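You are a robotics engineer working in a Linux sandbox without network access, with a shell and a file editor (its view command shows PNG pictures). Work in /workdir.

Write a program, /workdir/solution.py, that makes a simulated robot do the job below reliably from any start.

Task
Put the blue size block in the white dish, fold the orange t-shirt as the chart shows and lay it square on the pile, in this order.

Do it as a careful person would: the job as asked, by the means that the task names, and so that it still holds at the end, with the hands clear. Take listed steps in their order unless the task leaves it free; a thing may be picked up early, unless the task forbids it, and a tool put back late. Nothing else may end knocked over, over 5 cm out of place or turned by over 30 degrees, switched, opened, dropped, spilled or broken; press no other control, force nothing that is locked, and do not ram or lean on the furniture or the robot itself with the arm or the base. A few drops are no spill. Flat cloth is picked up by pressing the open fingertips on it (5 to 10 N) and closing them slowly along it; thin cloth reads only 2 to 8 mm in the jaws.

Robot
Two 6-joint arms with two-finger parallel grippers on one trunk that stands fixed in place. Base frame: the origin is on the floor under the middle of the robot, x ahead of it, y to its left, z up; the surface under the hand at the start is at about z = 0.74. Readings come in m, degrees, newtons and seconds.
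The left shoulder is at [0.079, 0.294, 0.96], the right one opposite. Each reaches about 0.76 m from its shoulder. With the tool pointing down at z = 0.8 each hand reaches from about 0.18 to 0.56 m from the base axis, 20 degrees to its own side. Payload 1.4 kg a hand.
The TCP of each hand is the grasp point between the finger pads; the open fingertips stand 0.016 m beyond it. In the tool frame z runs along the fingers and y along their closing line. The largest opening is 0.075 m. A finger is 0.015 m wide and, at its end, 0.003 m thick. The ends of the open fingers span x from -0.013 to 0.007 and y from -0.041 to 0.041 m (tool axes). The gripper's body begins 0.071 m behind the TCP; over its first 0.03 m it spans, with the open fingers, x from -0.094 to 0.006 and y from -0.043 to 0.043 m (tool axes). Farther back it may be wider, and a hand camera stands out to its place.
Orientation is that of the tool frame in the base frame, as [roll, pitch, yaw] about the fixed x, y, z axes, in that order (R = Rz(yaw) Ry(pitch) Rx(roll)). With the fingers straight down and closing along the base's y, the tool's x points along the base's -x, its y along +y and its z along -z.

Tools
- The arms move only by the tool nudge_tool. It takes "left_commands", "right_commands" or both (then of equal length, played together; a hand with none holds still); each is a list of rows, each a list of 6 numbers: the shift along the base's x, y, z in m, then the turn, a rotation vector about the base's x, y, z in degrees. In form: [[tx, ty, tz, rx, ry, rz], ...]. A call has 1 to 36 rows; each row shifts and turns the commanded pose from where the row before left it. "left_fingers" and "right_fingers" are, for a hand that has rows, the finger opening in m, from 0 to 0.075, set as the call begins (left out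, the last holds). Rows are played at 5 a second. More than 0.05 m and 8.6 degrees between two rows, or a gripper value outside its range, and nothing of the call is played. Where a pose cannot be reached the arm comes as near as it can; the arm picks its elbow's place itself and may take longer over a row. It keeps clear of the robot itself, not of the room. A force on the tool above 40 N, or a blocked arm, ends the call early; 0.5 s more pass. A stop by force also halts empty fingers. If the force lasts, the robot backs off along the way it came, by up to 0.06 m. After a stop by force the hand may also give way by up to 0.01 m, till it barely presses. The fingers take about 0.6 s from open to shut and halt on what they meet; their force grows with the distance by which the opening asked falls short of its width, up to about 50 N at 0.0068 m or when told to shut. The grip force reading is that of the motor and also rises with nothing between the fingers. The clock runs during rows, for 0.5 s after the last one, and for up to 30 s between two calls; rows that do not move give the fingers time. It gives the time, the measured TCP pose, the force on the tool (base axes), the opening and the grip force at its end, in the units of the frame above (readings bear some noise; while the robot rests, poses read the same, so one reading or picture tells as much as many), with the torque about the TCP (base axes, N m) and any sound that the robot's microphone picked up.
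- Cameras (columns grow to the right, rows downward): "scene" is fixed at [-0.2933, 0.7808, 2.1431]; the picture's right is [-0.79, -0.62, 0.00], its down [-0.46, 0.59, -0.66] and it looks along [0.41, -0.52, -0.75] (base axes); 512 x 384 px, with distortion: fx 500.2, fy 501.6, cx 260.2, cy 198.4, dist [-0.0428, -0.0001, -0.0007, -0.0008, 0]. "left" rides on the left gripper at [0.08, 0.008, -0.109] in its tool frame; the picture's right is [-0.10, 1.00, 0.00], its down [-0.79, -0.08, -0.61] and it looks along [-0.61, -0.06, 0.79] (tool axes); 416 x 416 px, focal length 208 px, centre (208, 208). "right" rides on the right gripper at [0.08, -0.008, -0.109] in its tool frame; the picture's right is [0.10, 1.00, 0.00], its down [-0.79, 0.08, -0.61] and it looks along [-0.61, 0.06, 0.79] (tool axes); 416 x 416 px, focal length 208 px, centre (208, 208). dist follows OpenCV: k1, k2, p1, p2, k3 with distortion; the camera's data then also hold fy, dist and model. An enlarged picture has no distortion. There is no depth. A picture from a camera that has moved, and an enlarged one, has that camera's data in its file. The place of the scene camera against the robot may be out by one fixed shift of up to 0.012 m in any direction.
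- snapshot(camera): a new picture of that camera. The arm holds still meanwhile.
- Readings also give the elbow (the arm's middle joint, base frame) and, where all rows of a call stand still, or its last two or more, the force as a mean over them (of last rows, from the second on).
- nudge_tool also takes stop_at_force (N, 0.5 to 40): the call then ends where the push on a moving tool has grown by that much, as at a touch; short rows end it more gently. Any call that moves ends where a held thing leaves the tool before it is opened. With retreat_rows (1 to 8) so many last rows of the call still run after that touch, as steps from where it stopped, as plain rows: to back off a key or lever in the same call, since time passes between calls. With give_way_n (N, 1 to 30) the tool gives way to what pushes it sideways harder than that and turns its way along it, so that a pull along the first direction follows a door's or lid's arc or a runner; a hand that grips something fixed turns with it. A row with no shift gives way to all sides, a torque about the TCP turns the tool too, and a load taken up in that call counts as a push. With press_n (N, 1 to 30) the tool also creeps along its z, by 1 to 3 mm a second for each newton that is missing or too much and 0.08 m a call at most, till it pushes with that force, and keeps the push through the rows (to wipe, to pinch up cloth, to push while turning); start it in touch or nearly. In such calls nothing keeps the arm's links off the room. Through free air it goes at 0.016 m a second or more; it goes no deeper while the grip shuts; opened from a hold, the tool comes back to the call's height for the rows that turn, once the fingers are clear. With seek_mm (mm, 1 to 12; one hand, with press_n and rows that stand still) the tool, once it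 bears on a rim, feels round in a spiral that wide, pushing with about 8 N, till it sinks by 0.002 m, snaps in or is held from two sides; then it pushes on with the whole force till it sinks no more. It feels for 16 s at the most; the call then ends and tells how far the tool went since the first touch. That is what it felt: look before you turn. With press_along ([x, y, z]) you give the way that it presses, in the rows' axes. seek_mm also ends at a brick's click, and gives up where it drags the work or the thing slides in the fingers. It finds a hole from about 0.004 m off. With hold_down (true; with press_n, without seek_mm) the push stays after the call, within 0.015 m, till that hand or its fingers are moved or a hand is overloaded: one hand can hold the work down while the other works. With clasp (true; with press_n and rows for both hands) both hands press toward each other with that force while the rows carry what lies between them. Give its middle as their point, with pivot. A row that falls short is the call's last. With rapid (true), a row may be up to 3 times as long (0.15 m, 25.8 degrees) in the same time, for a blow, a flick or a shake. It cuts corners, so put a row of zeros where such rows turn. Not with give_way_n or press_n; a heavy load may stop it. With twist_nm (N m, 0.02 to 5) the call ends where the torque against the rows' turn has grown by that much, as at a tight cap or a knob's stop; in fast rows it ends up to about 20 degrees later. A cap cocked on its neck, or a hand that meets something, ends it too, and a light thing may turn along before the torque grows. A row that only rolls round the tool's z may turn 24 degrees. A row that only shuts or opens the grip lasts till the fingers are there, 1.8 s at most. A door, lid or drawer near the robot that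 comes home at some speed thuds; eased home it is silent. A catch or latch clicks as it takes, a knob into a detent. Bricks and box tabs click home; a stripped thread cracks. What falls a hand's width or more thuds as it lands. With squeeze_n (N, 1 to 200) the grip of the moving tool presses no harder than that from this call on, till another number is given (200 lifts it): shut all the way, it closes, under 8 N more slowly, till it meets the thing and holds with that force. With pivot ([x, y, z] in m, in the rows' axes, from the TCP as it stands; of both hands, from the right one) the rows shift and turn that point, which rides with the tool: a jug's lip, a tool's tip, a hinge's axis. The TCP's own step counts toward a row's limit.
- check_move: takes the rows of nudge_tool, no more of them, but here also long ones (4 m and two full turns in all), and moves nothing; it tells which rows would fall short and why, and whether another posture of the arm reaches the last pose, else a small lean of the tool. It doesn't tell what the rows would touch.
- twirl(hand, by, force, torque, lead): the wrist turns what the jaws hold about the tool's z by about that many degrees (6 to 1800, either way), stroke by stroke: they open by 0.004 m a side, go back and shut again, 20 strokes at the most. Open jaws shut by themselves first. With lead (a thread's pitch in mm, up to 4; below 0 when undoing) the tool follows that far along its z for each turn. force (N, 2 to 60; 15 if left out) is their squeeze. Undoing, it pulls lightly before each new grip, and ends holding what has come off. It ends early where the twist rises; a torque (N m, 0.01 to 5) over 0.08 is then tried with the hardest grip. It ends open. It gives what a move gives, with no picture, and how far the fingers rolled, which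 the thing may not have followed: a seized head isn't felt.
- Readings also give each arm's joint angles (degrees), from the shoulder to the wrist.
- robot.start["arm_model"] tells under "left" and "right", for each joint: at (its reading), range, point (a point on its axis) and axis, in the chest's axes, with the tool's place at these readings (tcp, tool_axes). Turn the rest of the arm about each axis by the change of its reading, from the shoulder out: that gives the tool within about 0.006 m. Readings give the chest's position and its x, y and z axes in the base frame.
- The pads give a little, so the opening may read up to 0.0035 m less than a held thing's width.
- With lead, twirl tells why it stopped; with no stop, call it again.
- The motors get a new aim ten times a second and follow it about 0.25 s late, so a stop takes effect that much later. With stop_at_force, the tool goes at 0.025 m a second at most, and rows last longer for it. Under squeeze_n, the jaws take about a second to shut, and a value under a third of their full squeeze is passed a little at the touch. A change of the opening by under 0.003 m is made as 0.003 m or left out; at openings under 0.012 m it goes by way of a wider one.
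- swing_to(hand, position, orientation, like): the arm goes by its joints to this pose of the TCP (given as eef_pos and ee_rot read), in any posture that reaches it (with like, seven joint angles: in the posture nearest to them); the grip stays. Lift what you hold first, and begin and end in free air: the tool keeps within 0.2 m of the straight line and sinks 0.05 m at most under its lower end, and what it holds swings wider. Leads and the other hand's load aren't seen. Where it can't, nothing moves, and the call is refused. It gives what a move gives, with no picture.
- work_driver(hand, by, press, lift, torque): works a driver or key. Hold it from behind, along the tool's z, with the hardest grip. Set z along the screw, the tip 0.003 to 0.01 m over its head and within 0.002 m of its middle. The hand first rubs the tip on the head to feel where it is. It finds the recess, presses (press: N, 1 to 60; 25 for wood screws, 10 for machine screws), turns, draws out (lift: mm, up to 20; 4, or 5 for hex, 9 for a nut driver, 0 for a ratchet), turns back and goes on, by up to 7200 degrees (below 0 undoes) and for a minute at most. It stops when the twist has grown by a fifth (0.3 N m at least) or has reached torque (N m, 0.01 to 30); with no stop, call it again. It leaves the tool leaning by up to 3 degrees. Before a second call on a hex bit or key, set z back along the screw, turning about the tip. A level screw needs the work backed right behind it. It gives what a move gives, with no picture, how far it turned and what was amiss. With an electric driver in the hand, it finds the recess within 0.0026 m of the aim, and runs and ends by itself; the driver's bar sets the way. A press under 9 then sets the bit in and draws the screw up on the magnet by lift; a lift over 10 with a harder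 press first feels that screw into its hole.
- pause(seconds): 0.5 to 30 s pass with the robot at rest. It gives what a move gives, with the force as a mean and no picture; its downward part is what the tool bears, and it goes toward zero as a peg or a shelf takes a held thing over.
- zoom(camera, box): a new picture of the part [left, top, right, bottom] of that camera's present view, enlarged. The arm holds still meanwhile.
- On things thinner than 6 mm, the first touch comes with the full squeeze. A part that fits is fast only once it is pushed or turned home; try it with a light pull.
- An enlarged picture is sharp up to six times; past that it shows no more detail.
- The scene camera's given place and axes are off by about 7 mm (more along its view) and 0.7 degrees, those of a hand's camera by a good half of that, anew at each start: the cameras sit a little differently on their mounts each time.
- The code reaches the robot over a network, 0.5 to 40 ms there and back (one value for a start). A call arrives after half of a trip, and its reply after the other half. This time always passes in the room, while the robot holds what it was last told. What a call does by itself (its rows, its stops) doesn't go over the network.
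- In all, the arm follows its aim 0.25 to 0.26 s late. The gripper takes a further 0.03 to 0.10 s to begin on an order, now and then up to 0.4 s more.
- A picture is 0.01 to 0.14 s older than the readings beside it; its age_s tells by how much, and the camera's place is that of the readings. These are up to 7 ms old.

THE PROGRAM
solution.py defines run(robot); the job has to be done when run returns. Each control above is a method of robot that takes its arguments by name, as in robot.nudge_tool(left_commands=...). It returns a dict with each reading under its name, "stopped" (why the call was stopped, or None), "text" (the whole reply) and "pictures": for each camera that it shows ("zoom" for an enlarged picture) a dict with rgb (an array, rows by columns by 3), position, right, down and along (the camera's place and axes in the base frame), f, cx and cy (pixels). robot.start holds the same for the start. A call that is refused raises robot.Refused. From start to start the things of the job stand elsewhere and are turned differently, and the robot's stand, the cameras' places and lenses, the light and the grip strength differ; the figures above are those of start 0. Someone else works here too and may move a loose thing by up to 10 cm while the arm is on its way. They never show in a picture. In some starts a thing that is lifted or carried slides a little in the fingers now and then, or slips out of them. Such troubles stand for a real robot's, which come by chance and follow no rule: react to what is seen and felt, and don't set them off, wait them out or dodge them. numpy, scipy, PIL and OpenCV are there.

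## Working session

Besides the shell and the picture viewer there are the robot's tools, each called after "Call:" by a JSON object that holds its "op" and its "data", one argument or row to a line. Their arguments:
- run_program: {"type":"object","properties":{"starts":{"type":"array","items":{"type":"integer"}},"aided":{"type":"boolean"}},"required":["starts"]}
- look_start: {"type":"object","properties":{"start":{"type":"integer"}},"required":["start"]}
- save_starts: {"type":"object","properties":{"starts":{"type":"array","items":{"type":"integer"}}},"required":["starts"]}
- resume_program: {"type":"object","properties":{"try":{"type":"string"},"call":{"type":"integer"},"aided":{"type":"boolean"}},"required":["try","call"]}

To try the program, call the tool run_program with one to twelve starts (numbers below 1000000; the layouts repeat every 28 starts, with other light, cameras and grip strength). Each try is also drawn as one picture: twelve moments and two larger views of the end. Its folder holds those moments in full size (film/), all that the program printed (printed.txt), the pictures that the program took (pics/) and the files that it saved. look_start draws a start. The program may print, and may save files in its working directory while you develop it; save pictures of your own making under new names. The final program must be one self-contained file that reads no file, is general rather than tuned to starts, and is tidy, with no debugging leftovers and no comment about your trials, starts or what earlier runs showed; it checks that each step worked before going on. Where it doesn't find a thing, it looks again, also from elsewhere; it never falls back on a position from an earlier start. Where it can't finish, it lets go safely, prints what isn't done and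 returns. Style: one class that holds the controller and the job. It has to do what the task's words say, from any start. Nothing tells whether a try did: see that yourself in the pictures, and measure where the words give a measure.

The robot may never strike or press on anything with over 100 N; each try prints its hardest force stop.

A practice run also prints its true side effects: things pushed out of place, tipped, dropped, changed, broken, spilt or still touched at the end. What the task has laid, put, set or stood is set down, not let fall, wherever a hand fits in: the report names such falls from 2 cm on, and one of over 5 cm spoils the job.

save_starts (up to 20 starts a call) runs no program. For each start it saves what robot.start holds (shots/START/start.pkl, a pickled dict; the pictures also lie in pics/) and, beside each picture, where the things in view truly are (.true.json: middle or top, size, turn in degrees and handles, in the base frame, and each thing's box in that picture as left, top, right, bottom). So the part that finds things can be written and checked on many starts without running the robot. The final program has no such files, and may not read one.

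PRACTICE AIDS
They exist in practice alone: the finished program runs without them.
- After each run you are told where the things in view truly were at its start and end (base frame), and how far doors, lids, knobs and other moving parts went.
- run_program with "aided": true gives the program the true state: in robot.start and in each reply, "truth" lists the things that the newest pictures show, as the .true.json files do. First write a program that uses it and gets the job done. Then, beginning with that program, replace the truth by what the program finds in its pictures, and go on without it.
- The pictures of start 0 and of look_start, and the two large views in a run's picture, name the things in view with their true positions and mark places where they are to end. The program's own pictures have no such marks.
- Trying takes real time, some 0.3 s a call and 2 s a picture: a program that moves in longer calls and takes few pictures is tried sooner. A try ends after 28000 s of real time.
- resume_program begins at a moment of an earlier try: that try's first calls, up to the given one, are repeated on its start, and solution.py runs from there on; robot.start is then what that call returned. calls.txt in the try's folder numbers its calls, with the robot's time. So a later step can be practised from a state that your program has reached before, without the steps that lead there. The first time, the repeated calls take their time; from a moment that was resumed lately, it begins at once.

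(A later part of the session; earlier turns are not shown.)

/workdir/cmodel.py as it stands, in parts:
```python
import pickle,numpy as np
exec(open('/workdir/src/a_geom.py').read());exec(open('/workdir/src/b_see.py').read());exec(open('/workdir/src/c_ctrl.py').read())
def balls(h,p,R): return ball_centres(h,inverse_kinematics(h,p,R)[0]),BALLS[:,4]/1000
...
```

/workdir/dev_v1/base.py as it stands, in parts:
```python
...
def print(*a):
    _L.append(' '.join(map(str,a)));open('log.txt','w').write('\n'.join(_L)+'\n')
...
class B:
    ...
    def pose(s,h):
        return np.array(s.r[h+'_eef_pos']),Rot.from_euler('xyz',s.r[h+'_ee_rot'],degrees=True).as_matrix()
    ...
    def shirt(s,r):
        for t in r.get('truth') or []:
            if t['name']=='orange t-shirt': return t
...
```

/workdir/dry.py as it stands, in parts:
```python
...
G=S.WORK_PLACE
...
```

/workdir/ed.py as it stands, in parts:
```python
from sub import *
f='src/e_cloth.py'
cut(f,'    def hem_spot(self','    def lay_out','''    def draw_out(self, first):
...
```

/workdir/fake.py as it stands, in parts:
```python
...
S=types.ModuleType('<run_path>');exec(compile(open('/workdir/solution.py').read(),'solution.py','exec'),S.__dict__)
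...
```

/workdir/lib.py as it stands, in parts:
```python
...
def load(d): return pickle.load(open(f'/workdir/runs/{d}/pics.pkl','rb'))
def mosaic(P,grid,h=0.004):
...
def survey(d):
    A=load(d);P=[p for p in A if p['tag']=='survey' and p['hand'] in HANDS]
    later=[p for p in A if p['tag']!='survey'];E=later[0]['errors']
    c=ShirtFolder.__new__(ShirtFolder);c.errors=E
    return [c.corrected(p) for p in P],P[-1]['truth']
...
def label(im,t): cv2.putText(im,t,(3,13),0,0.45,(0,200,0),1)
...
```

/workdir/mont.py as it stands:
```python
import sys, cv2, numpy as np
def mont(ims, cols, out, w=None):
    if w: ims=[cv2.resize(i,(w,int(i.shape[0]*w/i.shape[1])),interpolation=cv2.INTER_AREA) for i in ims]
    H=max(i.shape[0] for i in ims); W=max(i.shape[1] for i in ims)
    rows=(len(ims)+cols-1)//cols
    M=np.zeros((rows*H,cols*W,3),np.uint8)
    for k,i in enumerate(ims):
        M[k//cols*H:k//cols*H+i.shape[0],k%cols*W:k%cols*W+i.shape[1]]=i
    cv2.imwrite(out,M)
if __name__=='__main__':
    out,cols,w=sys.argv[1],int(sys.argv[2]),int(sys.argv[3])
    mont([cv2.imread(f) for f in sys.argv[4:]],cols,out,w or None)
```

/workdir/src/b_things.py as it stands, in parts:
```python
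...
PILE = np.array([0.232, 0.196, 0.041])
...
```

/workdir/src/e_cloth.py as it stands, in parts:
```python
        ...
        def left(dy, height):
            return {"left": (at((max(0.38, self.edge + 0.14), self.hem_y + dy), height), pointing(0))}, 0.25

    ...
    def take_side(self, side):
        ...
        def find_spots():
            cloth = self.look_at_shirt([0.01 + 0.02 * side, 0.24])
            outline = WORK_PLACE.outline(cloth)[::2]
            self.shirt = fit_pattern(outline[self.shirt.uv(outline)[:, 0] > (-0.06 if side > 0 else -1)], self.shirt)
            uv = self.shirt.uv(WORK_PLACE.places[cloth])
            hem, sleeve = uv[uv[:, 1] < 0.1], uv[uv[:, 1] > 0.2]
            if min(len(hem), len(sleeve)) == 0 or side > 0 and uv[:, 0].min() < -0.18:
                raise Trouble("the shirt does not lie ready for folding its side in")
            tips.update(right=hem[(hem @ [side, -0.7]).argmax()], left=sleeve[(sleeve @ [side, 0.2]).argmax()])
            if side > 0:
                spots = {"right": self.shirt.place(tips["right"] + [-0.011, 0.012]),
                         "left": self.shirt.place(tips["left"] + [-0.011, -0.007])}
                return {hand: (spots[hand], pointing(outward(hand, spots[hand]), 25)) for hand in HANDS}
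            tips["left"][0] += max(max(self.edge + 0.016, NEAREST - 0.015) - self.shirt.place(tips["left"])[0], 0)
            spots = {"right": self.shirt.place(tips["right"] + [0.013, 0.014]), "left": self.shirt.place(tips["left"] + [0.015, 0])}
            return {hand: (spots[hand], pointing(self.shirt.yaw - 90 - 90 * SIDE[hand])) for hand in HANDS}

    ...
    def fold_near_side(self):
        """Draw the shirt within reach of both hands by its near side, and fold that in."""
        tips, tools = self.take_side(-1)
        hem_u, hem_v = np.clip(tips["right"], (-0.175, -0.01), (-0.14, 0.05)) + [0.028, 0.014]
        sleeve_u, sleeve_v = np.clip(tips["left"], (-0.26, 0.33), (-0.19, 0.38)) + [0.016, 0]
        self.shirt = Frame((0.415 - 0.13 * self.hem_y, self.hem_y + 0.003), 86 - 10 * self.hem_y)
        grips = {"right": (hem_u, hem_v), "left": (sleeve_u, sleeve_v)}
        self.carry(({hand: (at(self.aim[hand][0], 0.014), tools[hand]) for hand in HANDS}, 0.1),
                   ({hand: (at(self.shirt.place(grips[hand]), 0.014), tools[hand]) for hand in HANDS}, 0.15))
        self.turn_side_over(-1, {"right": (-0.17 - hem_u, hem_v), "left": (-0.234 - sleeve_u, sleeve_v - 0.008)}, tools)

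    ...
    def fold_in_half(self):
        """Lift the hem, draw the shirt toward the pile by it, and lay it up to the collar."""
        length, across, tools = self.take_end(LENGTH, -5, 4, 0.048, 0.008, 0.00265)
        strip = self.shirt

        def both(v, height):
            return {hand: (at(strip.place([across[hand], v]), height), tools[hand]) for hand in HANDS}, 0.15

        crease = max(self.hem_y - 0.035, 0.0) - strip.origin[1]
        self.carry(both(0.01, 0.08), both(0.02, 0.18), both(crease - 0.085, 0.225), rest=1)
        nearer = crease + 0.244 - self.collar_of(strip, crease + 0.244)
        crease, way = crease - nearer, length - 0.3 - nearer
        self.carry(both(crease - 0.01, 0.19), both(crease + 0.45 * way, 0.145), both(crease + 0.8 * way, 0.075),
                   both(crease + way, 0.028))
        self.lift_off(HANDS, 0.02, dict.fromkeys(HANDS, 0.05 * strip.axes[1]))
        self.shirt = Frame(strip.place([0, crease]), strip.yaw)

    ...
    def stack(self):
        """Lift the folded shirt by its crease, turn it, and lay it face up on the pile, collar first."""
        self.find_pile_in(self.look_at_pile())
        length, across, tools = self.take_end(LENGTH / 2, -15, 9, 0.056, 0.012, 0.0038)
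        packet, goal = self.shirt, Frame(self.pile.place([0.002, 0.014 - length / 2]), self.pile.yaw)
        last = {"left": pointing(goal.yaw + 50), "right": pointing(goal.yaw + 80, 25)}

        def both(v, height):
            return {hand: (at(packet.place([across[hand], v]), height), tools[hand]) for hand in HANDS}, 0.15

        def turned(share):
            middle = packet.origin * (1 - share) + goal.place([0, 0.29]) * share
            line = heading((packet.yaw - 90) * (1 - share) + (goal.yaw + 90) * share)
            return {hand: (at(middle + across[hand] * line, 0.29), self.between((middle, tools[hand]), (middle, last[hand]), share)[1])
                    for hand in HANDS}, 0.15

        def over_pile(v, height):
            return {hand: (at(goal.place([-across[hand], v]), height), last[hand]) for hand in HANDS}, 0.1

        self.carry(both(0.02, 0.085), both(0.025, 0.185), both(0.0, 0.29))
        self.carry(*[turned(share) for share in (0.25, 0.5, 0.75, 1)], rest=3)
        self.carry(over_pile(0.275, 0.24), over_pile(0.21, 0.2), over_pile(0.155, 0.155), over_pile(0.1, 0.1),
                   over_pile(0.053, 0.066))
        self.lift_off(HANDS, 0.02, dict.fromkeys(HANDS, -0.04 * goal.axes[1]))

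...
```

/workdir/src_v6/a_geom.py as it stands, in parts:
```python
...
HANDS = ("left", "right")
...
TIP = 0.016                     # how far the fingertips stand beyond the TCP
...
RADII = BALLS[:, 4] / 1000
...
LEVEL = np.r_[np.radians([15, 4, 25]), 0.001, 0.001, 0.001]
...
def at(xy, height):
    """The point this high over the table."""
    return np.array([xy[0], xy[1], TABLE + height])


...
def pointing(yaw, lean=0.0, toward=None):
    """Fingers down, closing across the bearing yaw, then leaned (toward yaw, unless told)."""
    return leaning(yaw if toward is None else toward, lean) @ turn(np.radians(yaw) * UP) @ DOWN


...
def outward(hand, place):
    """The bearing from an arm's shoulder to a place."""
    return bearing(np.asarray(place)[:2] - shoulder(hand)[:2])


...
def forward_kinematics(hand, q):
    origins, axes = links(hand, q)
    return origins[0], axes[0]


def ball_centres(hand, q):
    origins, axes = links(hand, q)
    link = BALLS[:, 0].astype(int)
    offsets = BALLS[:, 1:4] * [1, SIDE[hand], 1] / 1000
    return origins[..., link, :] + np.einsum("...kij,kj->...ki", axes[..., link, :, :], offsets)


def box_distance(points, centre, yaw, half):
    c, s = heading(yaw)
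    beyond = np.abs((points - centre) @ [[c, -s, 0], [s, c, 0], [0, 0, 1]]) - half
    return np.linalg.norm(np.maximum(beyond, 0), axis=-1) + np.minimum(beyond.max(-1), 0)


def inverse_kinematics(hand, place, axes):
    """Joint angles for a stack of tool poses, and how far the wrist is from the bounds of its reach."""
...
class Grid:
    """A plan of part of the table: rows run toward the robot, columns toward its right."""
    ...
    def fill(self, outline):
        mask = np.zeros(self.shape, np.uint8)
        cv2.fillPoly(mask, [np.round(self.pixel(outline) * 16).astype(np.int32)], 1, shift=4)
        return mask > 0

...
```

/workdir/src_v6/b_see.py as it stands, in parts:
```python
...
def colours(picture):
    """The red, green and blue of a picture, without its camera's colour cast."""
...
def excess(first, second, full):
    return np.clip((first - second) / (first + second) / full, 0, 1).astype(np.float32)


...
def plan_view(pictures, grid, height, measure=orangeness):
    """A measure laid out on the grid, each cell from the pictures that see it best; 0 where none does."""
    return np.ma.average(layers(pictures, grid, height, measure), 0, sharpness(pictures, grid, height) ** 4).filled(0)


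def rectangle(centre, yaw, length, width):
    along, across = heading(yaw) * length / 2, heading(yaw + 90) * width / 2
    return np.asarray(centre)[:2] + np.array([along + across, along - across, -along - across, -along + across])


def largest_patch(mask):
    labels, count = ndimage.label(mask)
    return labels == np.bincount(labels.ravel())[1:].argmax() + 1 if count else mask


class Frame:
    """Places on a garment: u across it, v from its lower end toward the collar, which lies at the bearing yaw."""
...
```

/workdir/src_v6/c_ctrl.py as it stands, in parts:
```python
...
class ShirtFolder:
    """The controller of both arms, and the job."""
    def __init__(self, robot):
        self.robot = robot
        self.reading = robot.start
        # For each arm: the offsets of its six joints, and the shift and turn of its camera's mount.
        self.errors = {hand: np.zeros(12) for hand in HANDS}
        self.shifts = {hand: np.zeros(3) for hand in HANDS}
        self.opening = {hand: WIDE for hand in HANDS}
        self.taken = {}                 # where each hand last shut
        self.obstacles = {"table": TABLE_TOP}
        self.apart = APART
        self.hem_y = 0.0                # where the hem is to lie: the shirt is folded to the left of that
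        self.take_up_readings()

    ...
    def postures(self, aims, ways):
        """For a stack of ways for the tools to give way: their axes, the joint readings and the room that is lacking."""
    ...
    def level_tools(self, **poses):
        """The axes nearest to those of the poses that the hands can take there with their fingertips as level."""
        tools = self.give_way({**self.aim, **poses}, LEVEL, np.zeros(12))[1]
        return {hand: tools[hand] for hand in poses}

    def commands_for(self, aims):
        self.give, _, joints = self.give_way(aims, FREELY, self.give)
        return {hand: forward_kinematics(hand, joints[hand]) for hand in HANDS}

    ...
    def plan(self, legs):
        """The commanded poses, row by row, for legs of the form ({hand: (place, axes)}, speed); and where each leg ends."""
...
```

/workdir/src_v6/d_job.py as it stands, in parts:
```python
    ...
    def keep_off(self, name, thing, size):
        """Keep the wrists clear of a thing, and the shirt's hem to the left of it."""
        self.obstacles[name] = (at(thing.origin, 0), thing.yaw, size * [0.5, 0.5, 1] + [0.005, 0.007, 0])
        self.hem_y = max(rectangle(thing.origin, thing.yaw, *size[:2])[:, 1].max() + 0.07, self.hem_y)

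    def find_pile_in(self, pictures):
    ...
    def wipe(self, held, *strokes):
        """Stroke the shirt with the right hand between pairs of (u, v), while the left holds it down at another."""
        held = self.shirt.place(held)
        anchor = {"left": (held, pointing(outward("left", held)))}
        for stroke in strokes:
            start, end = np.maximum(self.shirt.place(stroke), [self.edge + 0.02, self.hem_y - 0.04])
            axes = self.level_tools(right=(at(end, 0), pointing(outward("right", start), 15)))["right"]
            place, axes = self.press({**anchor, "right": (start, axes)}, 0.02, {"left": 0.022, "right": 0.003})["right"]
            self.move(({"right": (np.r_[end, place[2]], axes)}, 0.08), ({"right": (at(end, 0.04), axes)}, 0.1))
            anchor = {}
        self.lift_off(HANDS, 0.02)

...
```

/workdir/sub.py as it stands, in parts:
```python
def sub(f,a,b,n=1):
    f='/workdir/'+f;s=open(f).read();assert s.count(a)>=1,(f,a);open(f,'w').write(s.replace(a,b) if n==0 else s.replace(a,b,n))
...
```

```bash
cd /workdir && cat > yel.py <<'E'
from lib import *
seen={}
for d in sorted(glob.glob('runs/03[013]_start*')+glob.glob('runs/029_start*')):
    n=int(d.split('start')[1])%28
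    if n in seen: continue
    seen[n]=d[5:]
g=Grid((0.1,0.9),(0.3,0.95),0.004)
def yel(p):
    r,gr,b=colours(p);return excess(np.minimum(r,gr*1.2),b,0.24)*(gr>0.7*r)*(r>0.8*gr)
ims=[]
for n in sorted(seen):
    P,T=survey(seen[n]);ST=pickle.load(open(f'runs/{seen[n]}/states.pkl','rb'));st=ST[max(ST)]['state']
    m=largest_patch(ndimage.binary_opening(plan_view(P,g,0.004,yel)>0.6,iterations=2));q=g.places[m]
    pl=T['pile'];
    print(n,'hem_y %.3f edge %.3f'%(st['hem_y'],st['edge']),'yellow',q.min(0) if len(q) else None,q.max(0) if len(q) else None)
    im=mosaic(P,Grid((0.1,0.9),(-0.45,0.9),0.004));label(im,str(n));ims.append(im)
mont(ims,4,'v/a.png')
E
python3 yel.py
```

```text
0 hem_y 0.130 edge 0.154 yellow [0.268 0.642] [0.472 0.826]
1 hem_y 0.047 edge 0.156 yellow [0.268 0.646] [0.476 0.846]
2 hem_y 0.009 edge 0.272 yellow [0.42  0.642] [0.632 0.798]
3 hem_y 0.084 edge 0.172 yellow [0.316 0.642] [0.52 0.83]
4 hem_y 0.000 edge 0.158 yellow [0.268 0.538] [0.468 0.698]
5 hem_y 0.019 edge 0.158 yellow [0.268 0.642] [0.468 0.814]
6 hem_y 0.048 edge 0.222 yellow [0.368 0.642] [0.576 0.79 ]
7 hem_y 0.000 edge 0.224 yellow [0.364 0.538] [0.568 0.698]
8 hem_y 0.019 edge 0.172 yellow [0.324 0.59 ] [0.532 0.75 ]
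9 hem_y 0.000 edge 0.222 yellow [0.364 0.538] [0.572 0.698]
10 hem_y 0.000 edge 0.172 yellow [0.316 0.642] [0.524 0.798]
11 hem_y 0.021 edge 0.172 yellow [0.316 0.59 ] [0.524 0.746]
12 hem_y 0.000 edge 0.156 yellow [0.268 0.646] [0.476 0.818]
13 hem_y 0.008 edge 0.160 yellow [0.268 0.538] [0.476 0.698]
14 hem_y 0.011 edge 0.170 yellow [0.316 0.59 ] [0.52 0.75]
15 hem_y 0.000 edge 0.172 yellow [0.32  0.542] [0.524 0.702]
16 hem_y 0.002 edge 0.172 yellow [0.316 0.59 ] [0.524 0.75 ]
17 hem_y 0.000 edge 0.178 yellow [0.32 0.59] [0.528 0.754]
18 hem_y 0.139 edge 0.272 yellow [0.416 0.642] [0.628 0.798]
19 hem_y 0.000 edge 0.222 yellow [0.368 0.59 ] [0.576 0.746]
```

View /workdir/v/a.png

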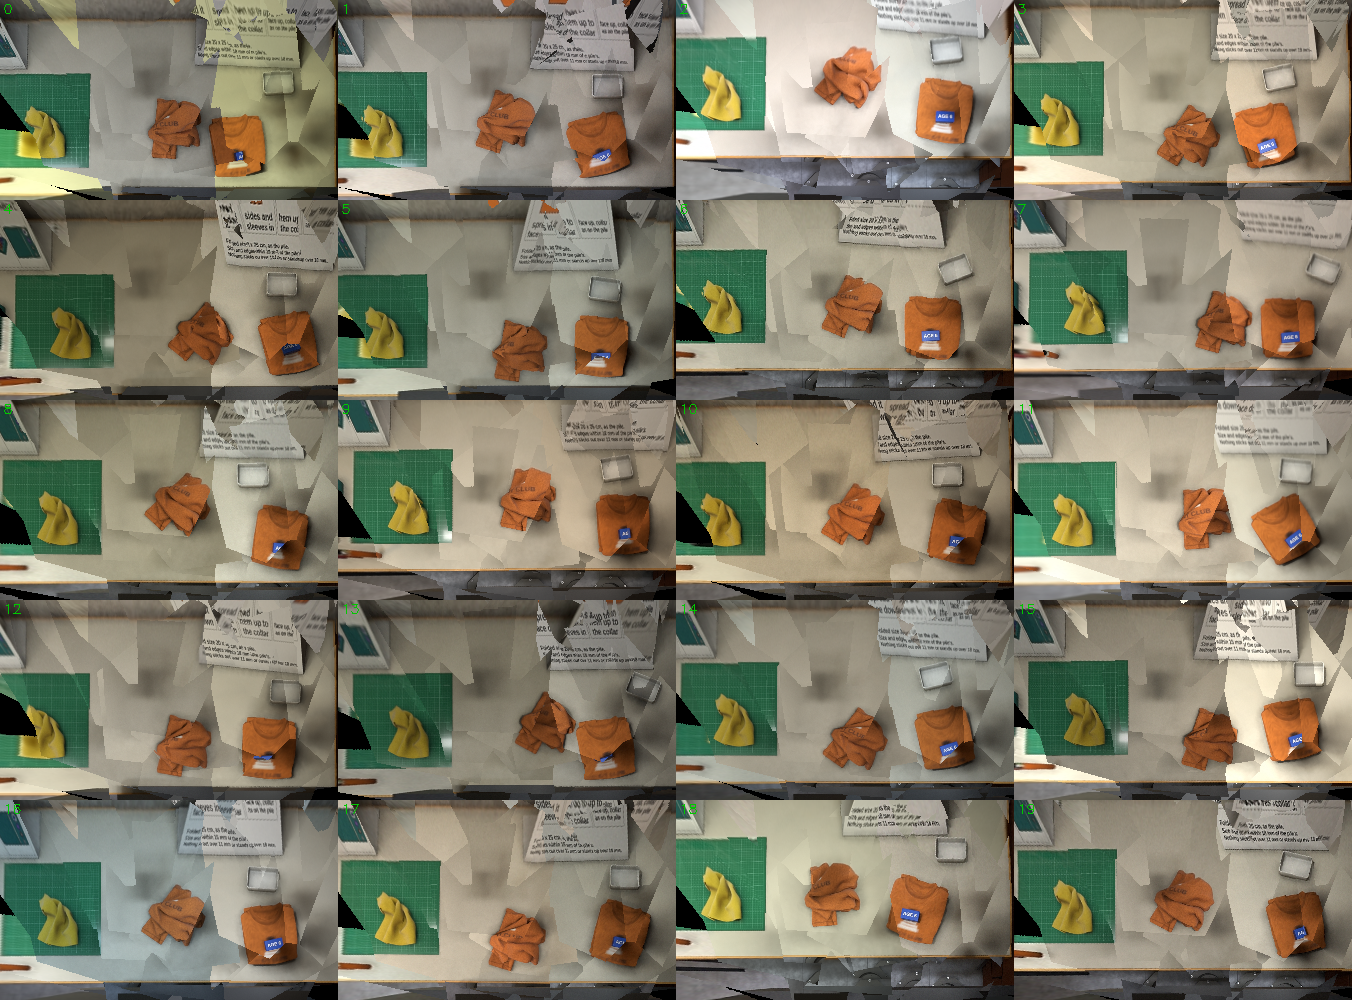

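```bash
cd /workdir && cat dry.py; cat fake.py | head -70; grep -n "" runs/033_start56/calls.txt | sed -n 120,123p | cut -c1-900
```

```text
import sys,os,time,re;sys.path.insert(0,'/workdir')
from fake import *
import lib
os.chdir('/tmp');S.Dev.scene=S.Com.tell=lambda s:None;S.Dev.snap=lambda s,h:None;S.Com.zoom=lambda *a:None
G=S.WORK_PLACE
for st in map(int,sys.argv[1:]):
    f=F(st);T=lib.survey([d for d in lib.SURVEYS if d.endswith(f'start{st}')][0])[1];d=S.Exp(f);t=time.time()
    fr=lambda k,o:S.Frame(T[k]['centre'][:2],S.wrap(T[k]['yaw']+o,180));edge=max(0.157,float(np.round((T['pile']['centre'][0]-0.21)/0.05)*0.05+0.02))
    S.Dev.calibrate=lambda s,P:True;S.Dev.corrected=lambda s,p:p;S.find_table_edge=lambda P:edge;S.find_pile=lambda P:fr('pile',90);S.find_dish=lambda *a:fr('white dish',90)
    S.find_block=lambda *a:fr('white dish',90) if any('put' in l for l in d.lines) else S.Frame(fr('blue size block',90).origin,fr('blue size block',90).yaw,0.041)
    S.find_cuff=lambda c:S.Frame(np.array(T['orange t-shirt']['own_corners'][3][:2])+[-0.03,-0.04],-20)
    S.Dev.gap=lambda s,h:0.06 if d.tag in('pick','put','block') else 0.003 if d.tag=='H1' else 0.004
    xc=0.48
    def cloth(*a):
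        if not hasattr(d,'shirt'): return G.fill(S.rectangle((0.38,d.hem_y+0.29+0.03*(sum(l=='DRAW' for l in d.lines)<2)),90,0.42,0.05))
        if d.tag in('laid','flat','spread','smooth','w1'): return G.fill(d.shirt.place(S.PATTERN))
        if d.tag in('one','pre'): return G.fill(d.shirt.place(np.clip(S.PATTERN,[-0.1,0],[0.225,1])))
        if d.tag.startswith('strip'): return G.fill(S.rectangle(d.shirt.place([0,0.24]),d.shirt.yaw,0.48,0.19))
        return G.fill(S.rectangle(d.shirt.place([0,0.122]),d.shirt.yaw,0.245,0.2))
    S.find_cloth=cloth;S.Exp.check_pile=lambda s:s.look_at_pile();S.Exp.collar_of=lambda s,F,e:e
    S.find_flap_corner=lambda P,g:g
    d.go();d.save();print(st,round(time.time()-t),round(f.t),'edge',edge,'hem',round(d.hem_y,3))
    for l in d.lines:
        m=re.search(r'CL n\d+ (-?\d+)/(-?\d+)/(-?\d+)',l)
        if os.environ.get('V') and re.search(os.environ['V'],l) or 'OFF' in l or m and (min(map(int,m.groups()))<6 or int(m[1])<16): print(re.sub(r' e\[.*?\] gap\S*|rt\d+ ','',l))
"""dry run of solution.py against a kinematic dummy"""
import pickle,sys,numpy as np,json,os
from scipy.spatial.transform import Rotation as Rot
import types
S=types.ModuleType('<run_path>');exec(compile(open('/workdir/solution.py').read(),'solution.py','exec'),S.__dict__)
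def truth(st): return [t for c in('scene','left','right') for t in json.load(open(f'/workdir/shots/{st}/pics/000_{c}.true.json'))['things']]
class F:
    class Refused(Exception): pass
    def __init__(s,st):
        s.start=pickle.load(open(f'/workdir/shots/{st}/start.pkl','rb'));s.t=0;s.cl=[];s.start['truth']=truth(st)
        s.r=dict(s.start,text='',stopped=None);s.P={h:(np.array(s.r[h+'_eef_pos']),Rot.from_euler('xyz',s.r[h+'_ee_rot'],degrees=True)) for h in S.HANDS}
    def nudge_tool(s,**k):
        s.r=dict(s.r);n=max(len(k.get(h+'_commands',[])) for h in S.HANDS);assert n<=36;c=b=j=9
        for i in range(n):
          for h in S.HANDS:
            p,R=s.P[h];r=k[h+'_commands'][i]
            assert np.linalg.norm(r[:3])<=0.05 and np.linalg.norm(r[3:])<=8.6,r
            s.P[h]=p+r[:3],Rot.from_rotvec(r[3:],degrees=True)*R
          Q={h:S.inverse_kinematics(h,s.P[h][0],s.P[h][1].as_matrix()) for h in S.HANDS};B=[S.ball_centres(h,Q[h][0]) for h in S.HANDS]
          c=min(c,(np.linalg.norm(B[0][:,None]-B[1],axis=-1)-S.RADII-S.RADII[:,None]).min())
          b=min(b,*[(S.box_distance(x,*box)-S.RADII)[:17].min() for x in B for box in S.TRUNK])
          j=min(j,*[min(Q[h][1].min(),0.17*(Q[h][0]-S.JOINT_RANGE[:,0]).min(),0.17*(S.JOINT_RANGE[:,1]-Q[h][0]).min()) for h in S.HANDS])
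        for h in S.HANDS:
            p,R=s.P[h];s.r[h+'_eef_pos']=p.tolist();s.r[h+'_ee_rot']=R.as_euler('xyz',degrees=True).tolist()
            q=np.degrees(Q[h][0]);s.r[h+'_joint angles']=[q[0],q[1],0,*q[2:]]
            if h+'_fingers' in k: s.r[h+'_finger_gap']=max(k[h+'_fingers'],0.003)
        s.cl.append((n,round(c*1000),round(b*1000),round(j*1000)))
        s.t+=n*.2+.5;s.r['time']=s.t;s.r['text']=f'CL n{n} {c*1000:.0f}/{b*1000:.0f}/{j*1000:.0f}';return s.r
    def snapshot(s,camera): return s.r
120:120 212.2 s nudge_tool
121:121 214.7 s nudge_tool
122:122 218.5 s nudge_tool
123:123 220.1 s nudge_tool
```

```bash
cd /workdir && cat > wc.py <<'E'
"""clearance of right arm to true pile along a wipe: wc.py run_start call"""
from lib import *
class R: start=None
for a in sys.argv[1:]:
    d,n=a.split(':');n=int(n);ST=pickle.load(open(f'runs/{d}/states.pkl','rb'));s0,s1=ST[n-1]['state'],ST[n]['state']
    c=ShirtFolder.__new__(ShirtFolder);c.__dict__.update(s0);p=ST[n-1]['truth']['pile']
    place,axes=s0['aim']['right'];end=s1['aim']['right'][0]
    poses,_=c.plan([({'right':(np.r_[end[:2],place[2]],axes)},0.08)])
    box=(at(p['centre'],0),p['yaw']+90,PILE*[.5,.5,1])
    for P in poses[::2]+poses[-1:]:
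        q=inverse_kinematics('right',*P['right'])[0]+c.errors['right'][:6];B=ball_centres('right',q)+c.shifts['right']
        D=box_distance(B,*box)-RADII;k=D.argsort()[:3];t,Rr=forward_kinematics('right',q)
        print(d,(t+c.shifts['right']+TIP*Rr[:,2]),'lean',round(np.degrees(np.arccos(-Rr[2,2]))),'tilt',round(np.degrees(np.arcsin(Rr[2,1]))),[(int(i),int(D[i]*1000)) for i in k],B[k[0]])
E
python3 wc.py 033_start56:122 033_start74:92 033_start74:119
```

```text
033_start56 [0.489 0.202 0.746] lean 40 tilt 0 [(11, 22), (10, 48), (9, 71)] [0.382 0.093 0.795]
033_start56 [0.508 0.18  0.746] lean 41 tilt -4 [(11, 20), (10, 45), (9, 67)] [0.383 0.092 0.794]
033_start56 [0.527 0.158 0.746] lean 44 tilt -7 [(11, 20), (10, 42), (9, 62)] [0.386 0.094 0.787]
033_start56 [0.546 0.136 0.746] lean 49 tilt -10 [(11, 20), (10, 37), (9, 54)] [0.394 0.096 0.775]
033_start56 [0.565 0.114 0.746] lean 50 tilt -6 [(11, 20), (10, 32), (9, 48)] [0.407 0.097 0.77 ]
033_start56 [0.57  0.11  0.745] lean 45 tilt -5 [(11, -16), (10, 14), (9, 42)] [0.424 0.053 0.781]
033_start56 [0.573 0.106 0.745] lean 42 tilt -2 [(11, 6), (10, 36), (9, 61)] [0.451 0.012 0.791]
033_start56 [0.584 0.092 0.746] lean 40 tilt 0 [(11, 29), (10, 56), (9, 80)] [ 0.477 -0.017  0.796]
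033_start56 [0.584 0.092 0.746] lean 40 tilt 0 [(11, 29), (10, 56), (9, 80)] [ 0.477 -0.017  0.796]
033_start74 [0.519 0.198 0.748] lean 46 tilt -2 [(11, 17), (10, 44), (9, 68)] [0.404 0.091 0.783]
033_start74 [0.529 0.172 0.748] lean 46 tilt -6 [(11, 17), (10, 43), (9, 67)] [0.393 0.094 0.783]
033_start74 [0.539 0.145 0.748] lean 48 tilt -10 [(11, 17), (10, 40), (9, 62)] [0.39  0.095 0.778]
033_start74 [0.549 0.119 0.748] lean 51 tilt -12 [(11, 17), (10, 36), (0, 55)] [0.392 0.094 0.77 ]
033_start74 [0.559 0.092 0.748] lean 51 tilt -9 [(11, 17), (0, 33), (10, 33)] [0.4   0.092 0.77 ]
033_start74 [0.559 0.092 0.748] lean 51 tilt -9 [(11, 17), (0, 33), (10, 33)] [0.4   0.092 0.77 ]
033_start74 [0.489 0.202 0.75 ] lean 44 tilt -10 [(11, 30), (10, 58), (9, 84)] [0.374 0.099 0.792]
033_start74 [0.508 0.18  0.75 ] lean 47 tilt -14 [(11, 29), (10, 55), (9, 79)] [0.374 0.099 0.785]
033_start74 [0.527 0.158 0.75 ] lean 51 tilt -17 [(11, 27), (10, 51), (9, 73)] [0.381 0.097 0.775]
033_start74 [0.546 0.136 0.75 ] lean 53 tilt -15 [(11, 27), (10, 47), (9, 67)] [0.393 0.094 0.77 ]
033_start74 [0.565 0.114 0.75 ] lean 52 tilt -10 [(11, 26), (10, 44), (0, 59)] [0.408 0.09  0.77 ]
033_start74 [0.584 0.092 0.75 ] lean 51 tilt -5 [(11, 26), (10, 40), (0, 42)] [0.425 0.085 0.77 ]
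033_start74 [0.584 0.092 0.75 ] lean 51 tilt -5 [(11, 26), (10, 40), (0, 42)] [0.425 0.085 0.77 ]
```

```bash
cd /workdir && cp -r src src_v7 && cat sub.py && python3 - <<'E'
from sub import *
sub('src/c_ctrl.py','''        self.hem_y = 0.0                # where the hem is to lie: the shirt is folded to the left of that
''','''        self.free_y = -0.075            # the table is free to the left of this
''')
sub('src/d_job.py','''        """Keep the wrists clear of a thing, and the shirt's hem to the left of it."""''','''        """Keep the wrists clear of a thing, and have the shirt's hem lie to the left of it."""''')
sub('src/d_job.py','''        self.hem_y = max(rectangle(thing.origin, thing.yaw, *size[:2])[:, 1].max() + 0.07, self.hem_y)
''','''        self.free_y = max(rectangle(thing.origin, thing.yaw, *size[:2])[:, 1].max(), self.free_y)
        self.hem_y = self.free_y + np.interp(self.free_y, (-0.03, 0.06), (0.095, 0.07))
''')
sub('src/d_job.py','''[self.edge + 0.02, self.hem_y - 0.04])''','''[self.edge + 0.02, self.free_y + 0.04])''')
sub('src/e_cloth.py','''Frame((0.415 - 0.13 * self.hem_y, self.hem_y + 0.003), 86 - 10 * self.hem_y)''','''Frame((0.42 - 0.32 * self.hem_y, self.hem_y + 0.003), 87 - 38 * self.hem_y)''')
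sub('src/e_cloth.py','''crease = max(self.hem_y - 0.035, 0.0) - strip.origin[1]''','''crease = self.hem_y - 0.025 - strip.origin[1]''')
sub('src/e_cloth.py','''length - 0.3 - nearer''','''length - 0.282 - nearer''')
sub('src/e_cloth.py','''self.pile.place([0.002, 0.014 - length / 2])''','''self.pile.place([-0.001, 0.008 - length / 2])''')
sub('fake.py','''s.cl.append((n,''','''s.cl.append((n,''')
sub('fake.py','''c=b=j=9''','''c=b=j=o=9''')
sub('fake.py','''          j=min(j,''','''          o=min(o,*[(S.box_distance(x,*box)-S.RADII)[4:17].min() for x in B for box in s.boxes])
          j=min(j,''')
sub('fake.py','''/{j*1000:.0f}';''','''/{j*1000:.0f}/{o*1000:.0f}';''')
sub('dry.py','''    xc=0.48
''','''    f.boxes=[(S.at(fr(k,90).origin,0),fr(k,90).yaw,z*[.5,.5,1]) for k,z in(('pile',S.PILE),('white dish',S.DISH))]+[S.TABLE_TOP]
    off=np.array(eval(os.environ.get('OFS','0.015,-0.025')));tso=S.ShirtFolder.turn_side_over
''')
sub('dry.py','''return G.fill(d.shirt.place(S.PATTERN))''','''return G.fill(S.Frame((min(0.49,edge+0.29),d.hem_y-0.04),88).place(S.PATTERN))''')
sub('dry.py','''        if d.tag in('one','pre'): return G.fill(d.shirt.place(np.clip(S.PATTERN,[-0.1,0],[0.225,1])))''','''        if d.tag in('one','pre'): return G.fill(off+d.shirt.place(np.clip(S.PATTERN,[-0.1,0],[0.225,1])))''')
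sub('dry.py','''(-?\\d+)/(-?\\d+)/(-?\\d+)',l)''','''(-?\\d+)/(-?\\d+)/(-?\\d+)/(-?\\d+)',l)''')
sub('dry.py','''or int(m[1])<16)''','''or int(m[1])<16 or int(m[4])<10)''')
E
./mk.sh e22 && V='PINCH one' python3 dry.py 0 18 3 6 8 2>&1 | cut -c1-200
```

```text
def sub(f,a,b,n=1):
    f='/workdir/'+f;s=open(f).read();assert s.count(a)>=1,(f,a);open(f,'w').write(s.replace(a,b) if n==0 else s.replace(a,b,n))
def cut(f,a,b,new):
    """replace from marker a up to (not including) marker b (None: the end)"""
    f='/workdir/'+f;s=open(f).read();i=s.index(a);j=len(s) if b is None else s.index(b,i+1);open(f,'w').write(s[:i]+new+s[j:])
0 11 250 edge 0.157 hem 0.13
#26 t52.0 shake | l [0.38  0.03  1.335]  y11 l55 t-67 | r [ 0.25  -0.28   0.985]  y30 l0 t-0  CL n34 269/30/2/91
#42 t95.4 H1 | l [0.58  0.118 0.874]  y-40 l30 t6 | r [0.299 0.12  0.875]  y57 l24 t6  CL n11 15/29/22/56
#48 t111.0 wipe | l [0.427 0.362 0.711]  y10 l0 t-0 | r [0.496 0.1   0.78 ]  y51 l31 t-0  CL n12 82/154/12/9
#66 t154.4 wipe | l [0.421 0.37  0.711]  y11 l0 t-0 | r [0.562 0.1   0.78 ]  y44 l38 t-0  CL n17 87/150/12/-19
PINCH one [0.054 0.007] l 4.0 y10 l27 t-0 F1 r 4.0 y52 l36 t2 F0
18 10 248 edge 0.27 hem 0.132
#27 t57.3 shake | l [0.41  0.692 0.925]  y-2 l12 t13 | r [ 0.25  -0.28   0.985]  y30 l-0 t0  CL n24 295/125/5/251
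#48 t109.6 wipe | l [0.47  0.364 0.711]  y9 l0 t-0 | r [0.539 0.102 0.78 ]  y31 l40 t-2  CL n12 91/171/12/1
#66 t151.8 wipe | l [0.421 0.371 0.711]  y11 l0 t-0 | r [0.562 0.102 0.78 ]  y42 l39 t-6  CL n17 77/149/12/-11
PINCH one [0.054 0.007] l 4.0 y11 l27 t-0 F0 r 4.0 y71 l27 t-21 F1
#73 t167.7 one | l [0.51  0.431 0.754]  y11 l27 t-0 | r [0.445 0.127 0.754]  y40 l33 t-1  CL n11 189/150/10/9
3 11 245 edge 0.17 hem 0.098
#66 t150.6 wipe | l [0.427 0.338 0.711]  y6 l0 t0 | r [0.574 0.056 0.78 ]  y49 l34 t-0  CL n18 85/154/12/3
#71 t162.3 one | l [0.654 0.382 0.733]  y8 l27 t0 | r [0.56  0.069 0.733]  y61 l35 t2  CL n20 207/127/12/7
PINCH one [0.054 0.007] l 4.0 y8 l27 t0 F1 r 4.0 y63 l39 t7 F1
#73 t165.9 one | l [0.512 0.399 0.754]  y8 l27 t0 | r [0.455 0.095 0.754]  y36 l32 t-0  CL n10 193/156/14/2
6 10 248 edge 0.22 hem 0.073
#26 t51.6 shake | l [ 0.38  -0.027  1.335]  y11 l54 t-71 | r [ 0.25  -0.28   0.985]  y30 l-0 t-0  CL n34 216/125/2/91
#32 t71.2 lay_out | l [0.299 0.711 1.14 ]  y18 l35 t26 | r [0.28  0.166 1.14 ]  y49 l48 t14  CL n27 182/127/-25/101
#66 t155.0 wipe | l [0.431 0.314 0.711]  y2 l0 t0 | r [0.583 0.027 0.78 ]  y45 l32 t-0  CL n17 72/159/12/-1
PINCH one [0.054 0.007] l 4.0 y6 l27 t0 F1 r 4.0 y55 l27 t-14 F1
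8 9 244 edge 0.17 hem 0.04
PINCH one [0.054 0.007] l 4.0 y3 l28 t-0 F1 r 4.0 y31 l29 t0 F1
```

```bash
cd /workdir && python3 - <<'E'
from sub import *
sub('src/c_ctrl.py','''    def commands_for(self, aims):''','''    def reaching_axes(self, left, *places):
        """The axes with which the right hand best gets past the pile to all these places, while the left has this pose."""
        turns = np.radians(np.mgrid[-40:17:4, -12:13:3, -36:37:3].reshape(3, -1).T)
        ways = np.pad(turns[:, None], ((0, 0), (1, 0), (0, 3)))
        cost = ((ways / LEVEL) ** 2).sum(axis=(1, 2))
        for place in places:
            right = at(place, 0), pointing(outward("right", places[0]), 20)
            tools, _, lacking = self.postures({"left": left, "right": right}, ways)
            cost += ((lacking / 0.003) ** 2).sum(1)
        return tools["right"][cost.argmin()]

    def commands_for(self, aims):''')
sub('src/d_job.py','''        anchor = {"left": (held, pointing(outward("left", held)))}
''','''        left = at(held, 0), pointing(outward("left", held))
        anchor = {"left": (held, left[1])}
''')
sub('src/d_job.py','''            axes = self.level_tools(right=(at(end, 0), pointing(outward("right", start), 15)))["right"]
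''','''            axes = self.reaching_axes(left, *np.linspace(start, end, 5))
''')
sub('src/e_cloth.py','''                spots = {"right": self.shirt.place(tips["right"] + [-0.011, 0.012]),
                         "left": self.shirt.place(tips["left"] + [-0.011, -0.007])}
                return {hand: (spots[hand], pointing(outward(hand, spots[hand]), 25)) for hand in HANDS}
''','''                right, left = self.shirt.place([tips["right"] + [-0.011, 0.012], tips["left"] + [-0.011, -0.007]])
                axes = pointing(outward("left", left), 25)
                return {"left": (left, axes), "right": (right, self.reaching_axes((at(left, 0), axes), right))}
''')
E
./mk.sh e22 && V='PINCH one|wipe.*0.78 \]' python3 dry.py 0 18 3 6 8 11 1 2>&1 | cut -c1-200
```

```text
0 16 249 edge 0.157 hem 0.13
#26 t52.0 shake | l [0.38  0.03  1.335]  y11 l55 t-67 | r [ 0.25  -0.28   0.985]  y30 l0 t-0  CL n34 269/30/2/91
#42 t95.4 H1 | l [0.58  0.118 0.874]  y-40 l30 t6 | r [0.299 0.12  0.875]  y57 l24 t6  CL n11 15/29/22/56
#48 t111.0 wipe | l [0.427 0.362 0.711]  y10 l0 t-0 | r [0.496 0.1   0.78 ]  y51 l32 t-0  CL n12 82/154/12/7
#51 t118.3 wipe | l [0.427 0.362 0.711]  y10 l0 t-0 | r [0.256 0.1   0.78 ]  y62 l20 t-0  CL n11 95/16/36/30
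#66 t153.8 wipe | l [0.421 0.37  0.711]  y11 l0 t-0 | r [0.562 0.1   0.78 ]  y82 l40 t-9  CL n12 111/150/12/22
PINCH one [0.054 0.007] l 4.0 y10 l27 t-0 F1 r 4.0 y52 l36 t2 F0
18 13 246 edge 0.27 hem 0.132
#27 t57.3 shake | l [0.41  0.692 0.925]  y-2 l12 t13 | r [ 0.25  -0.28   0.985]  y30 l-0 t0  CL n24 295/125/5/251
#48 t109.4 wipe | l [0.47  0.364 0.711]  y9 l0 t-0 | r [0.539 0.102 0.78 ]  y20 l37 t11  CL n11 114/181/12/3
#51 t116.9 wipe | l [0.47  0.364 0.711]  y9 l0 t-0 | r [0.299 0.102 0.78 ]  y54 l26 t0  CL n11 104/38/37/37
#66 t151.0 wipe | l [0.421 0.371 0.711]  y11 l0 t-0 | r [0.562 0.102 0.78 ]  y15 l37 t11  CL n13 107/149/12/13
PINCH one [0.054 0.007] l 4.0 y11 l27 t-0 F0 r 4.0 y72 l27 t-22 F1
3 15 245 edge 0.17 hem 0.098
#48 t107.8 wipe | l [0.44  0.329 0.711]  y4 l-0 t-0 | r [0.509 0.056 0.78 ]  y48 l29 t0  CL n10 89/167/24/12
#51 t115.3 wipe | l [0.44  0.329 0.711]  y4 l-0 t-0 | r [0.269 0.056 0.78 ]  y55 l20 t0  CL n12 101/15/55/30
#66 t150.6 wipe | l [0.427 0.338 0.711]  y6 l0 t0 | r [0.574 0.056 0.78 ]  y58 l33 t-6  CL n18 78/154/12/-17
#71 t162.5 one | l [0.654 0.382 0.733]  y8 l27 t0 | r [0.56  0.069 0.733]  y62 l38 t6  CL n21 208/127/12/5
PINCH one [0.054 0.007] l 4.0 y8 l27 t0 F1 r 4.0 y62 l40 t9 F1
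#73 t166.1 one | l [0.512 0.399 0.754]  y8 l27 t0 | r [0.455 0.095 0.754]  y36 l32 t-0  CL n10 193/156/14/1
6 14 248 edge 0.22 hem 0.073
#26 t51.6 shake | l [ 0.38  -0.027  1.335]  y11 l54 t-71 | r [ 0.25  -0.28   0.985]  y30 l-0 t-0  CL n34 216/125/2/91
#32 t71.2 lay_out | l [0.299 0.711 1.14 ]  y18 l35 t26 | r [0.28  0.166 1.14 ]  y49 l48 t14  CL n27 182/127/-25/101
#48 t110.4 wipe | l [0.47  0.304 0.711]  y1 l0 t-0 | r [0.539 0.021 0.78 ]  y44 l29 t0  CL n11 87/197/21/12
#51 t117.9 wipe | l [0.47  0.304 0.711]  y1 l0 t-0 | r [0.3   0.021 0.78 ]  y51 l20 t0  CL n12 105/38/58/22
#66 t154.6 wipe | l [0.431 0.314 0.711]  y2 l0 t0 | r [0.583 0.027 0.78 ]  y46 l32 t-0  CL n17 74/159/12/-2
PINCH one [0.054 0.007] l 4.0 y6 l27 t0 F1 r 4.0 y55 l27 t-14 F1
8 14 244 edge 0.17 hem 0.04
#48 t109.2 wipe | l [0.44  0.271 0.711]  y-4 l-0 t-0 | r [ 0.509 -0.015  0.78 ]  y44 l20 t0  CL n11 63/168/26/37
#51 t116.7 wipe | l [0.44  0.271 0.711]  y-4 l-0 t-0 | r [ 0.269 -0.015  0.78 ]  y51 l14 t0  CL n12 86/15/75/39
#66 t151.6 wipe | l [0.436 0.281 0.711]  y-3 l-0 t-0 | r [ 0.594 -0.002  0.78 ]  y43 l32 t0  CL n13 64/165/16/28
PINCH one [0.054 0.007] l 4.0 y3 l28 t-0 F1 r 4.0 y31 l29 t0 F1
11 14 246 edge 0.17 hem 0.046
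#48 t110.2 wipe | l [0.44  0.277 0.711]  y-3 l0 t0 | r [ 0.509 -0.009  0.78 ]  y45 l20 t0  CL n11 65/168/22/30
#51 t117.7 wipe | l [0.44  0.277 0.711]  y-3 l0 t0 | r [ 0.269 -0.009  0.78 ]  y51 l17 t0  CL n12 95/12/84/39
#66 t152.6 wipe | l [0.435 0.287 0.711]  y-2 l0 t-0 | r [0.592 0.003 0.78 ]  y44 l32 t0  CL n13 66/163/16/15
PINCH one [0.054 0.007] l 4.0 y4 l27 t0 F1 r 4.0 y32 l29 t-0 F1
1 23 261 edge 0.157 hem 0.071
#30 t67.6 tip | l [ 0.38  -0.029  1.335]  y15 l52 t-71 | r [ 0.25  -0.28   0.985]  y30 l-0 t0  CL n35 193/93/5/213
#52 t124.6 wipe | l [0.427 0.303 0.711]  y0 l0 t0 | r [0.496 0.019 0.78 ]  y47 l23 t0  CL n11 77/155/26/23
#55 t132.1 wipe | l [0.427 0.303 0.711]  y0 l0 t0 | r [0.256 0.019 0.78 ]  y58 l17 t0  CL n12 98/12/71/36
#70 t167.4 wipe | l [0.431 0.312 0.711]  y2 l-0 t0 | r [0.583 0.025 0.78 ]  y46 l32 t0  CL n13 74/159/12/16
PINCH one [0.054 0.007] l 4.0 y6 l27 t0 F1 r 4.0 y34 l32 t0 F0
```

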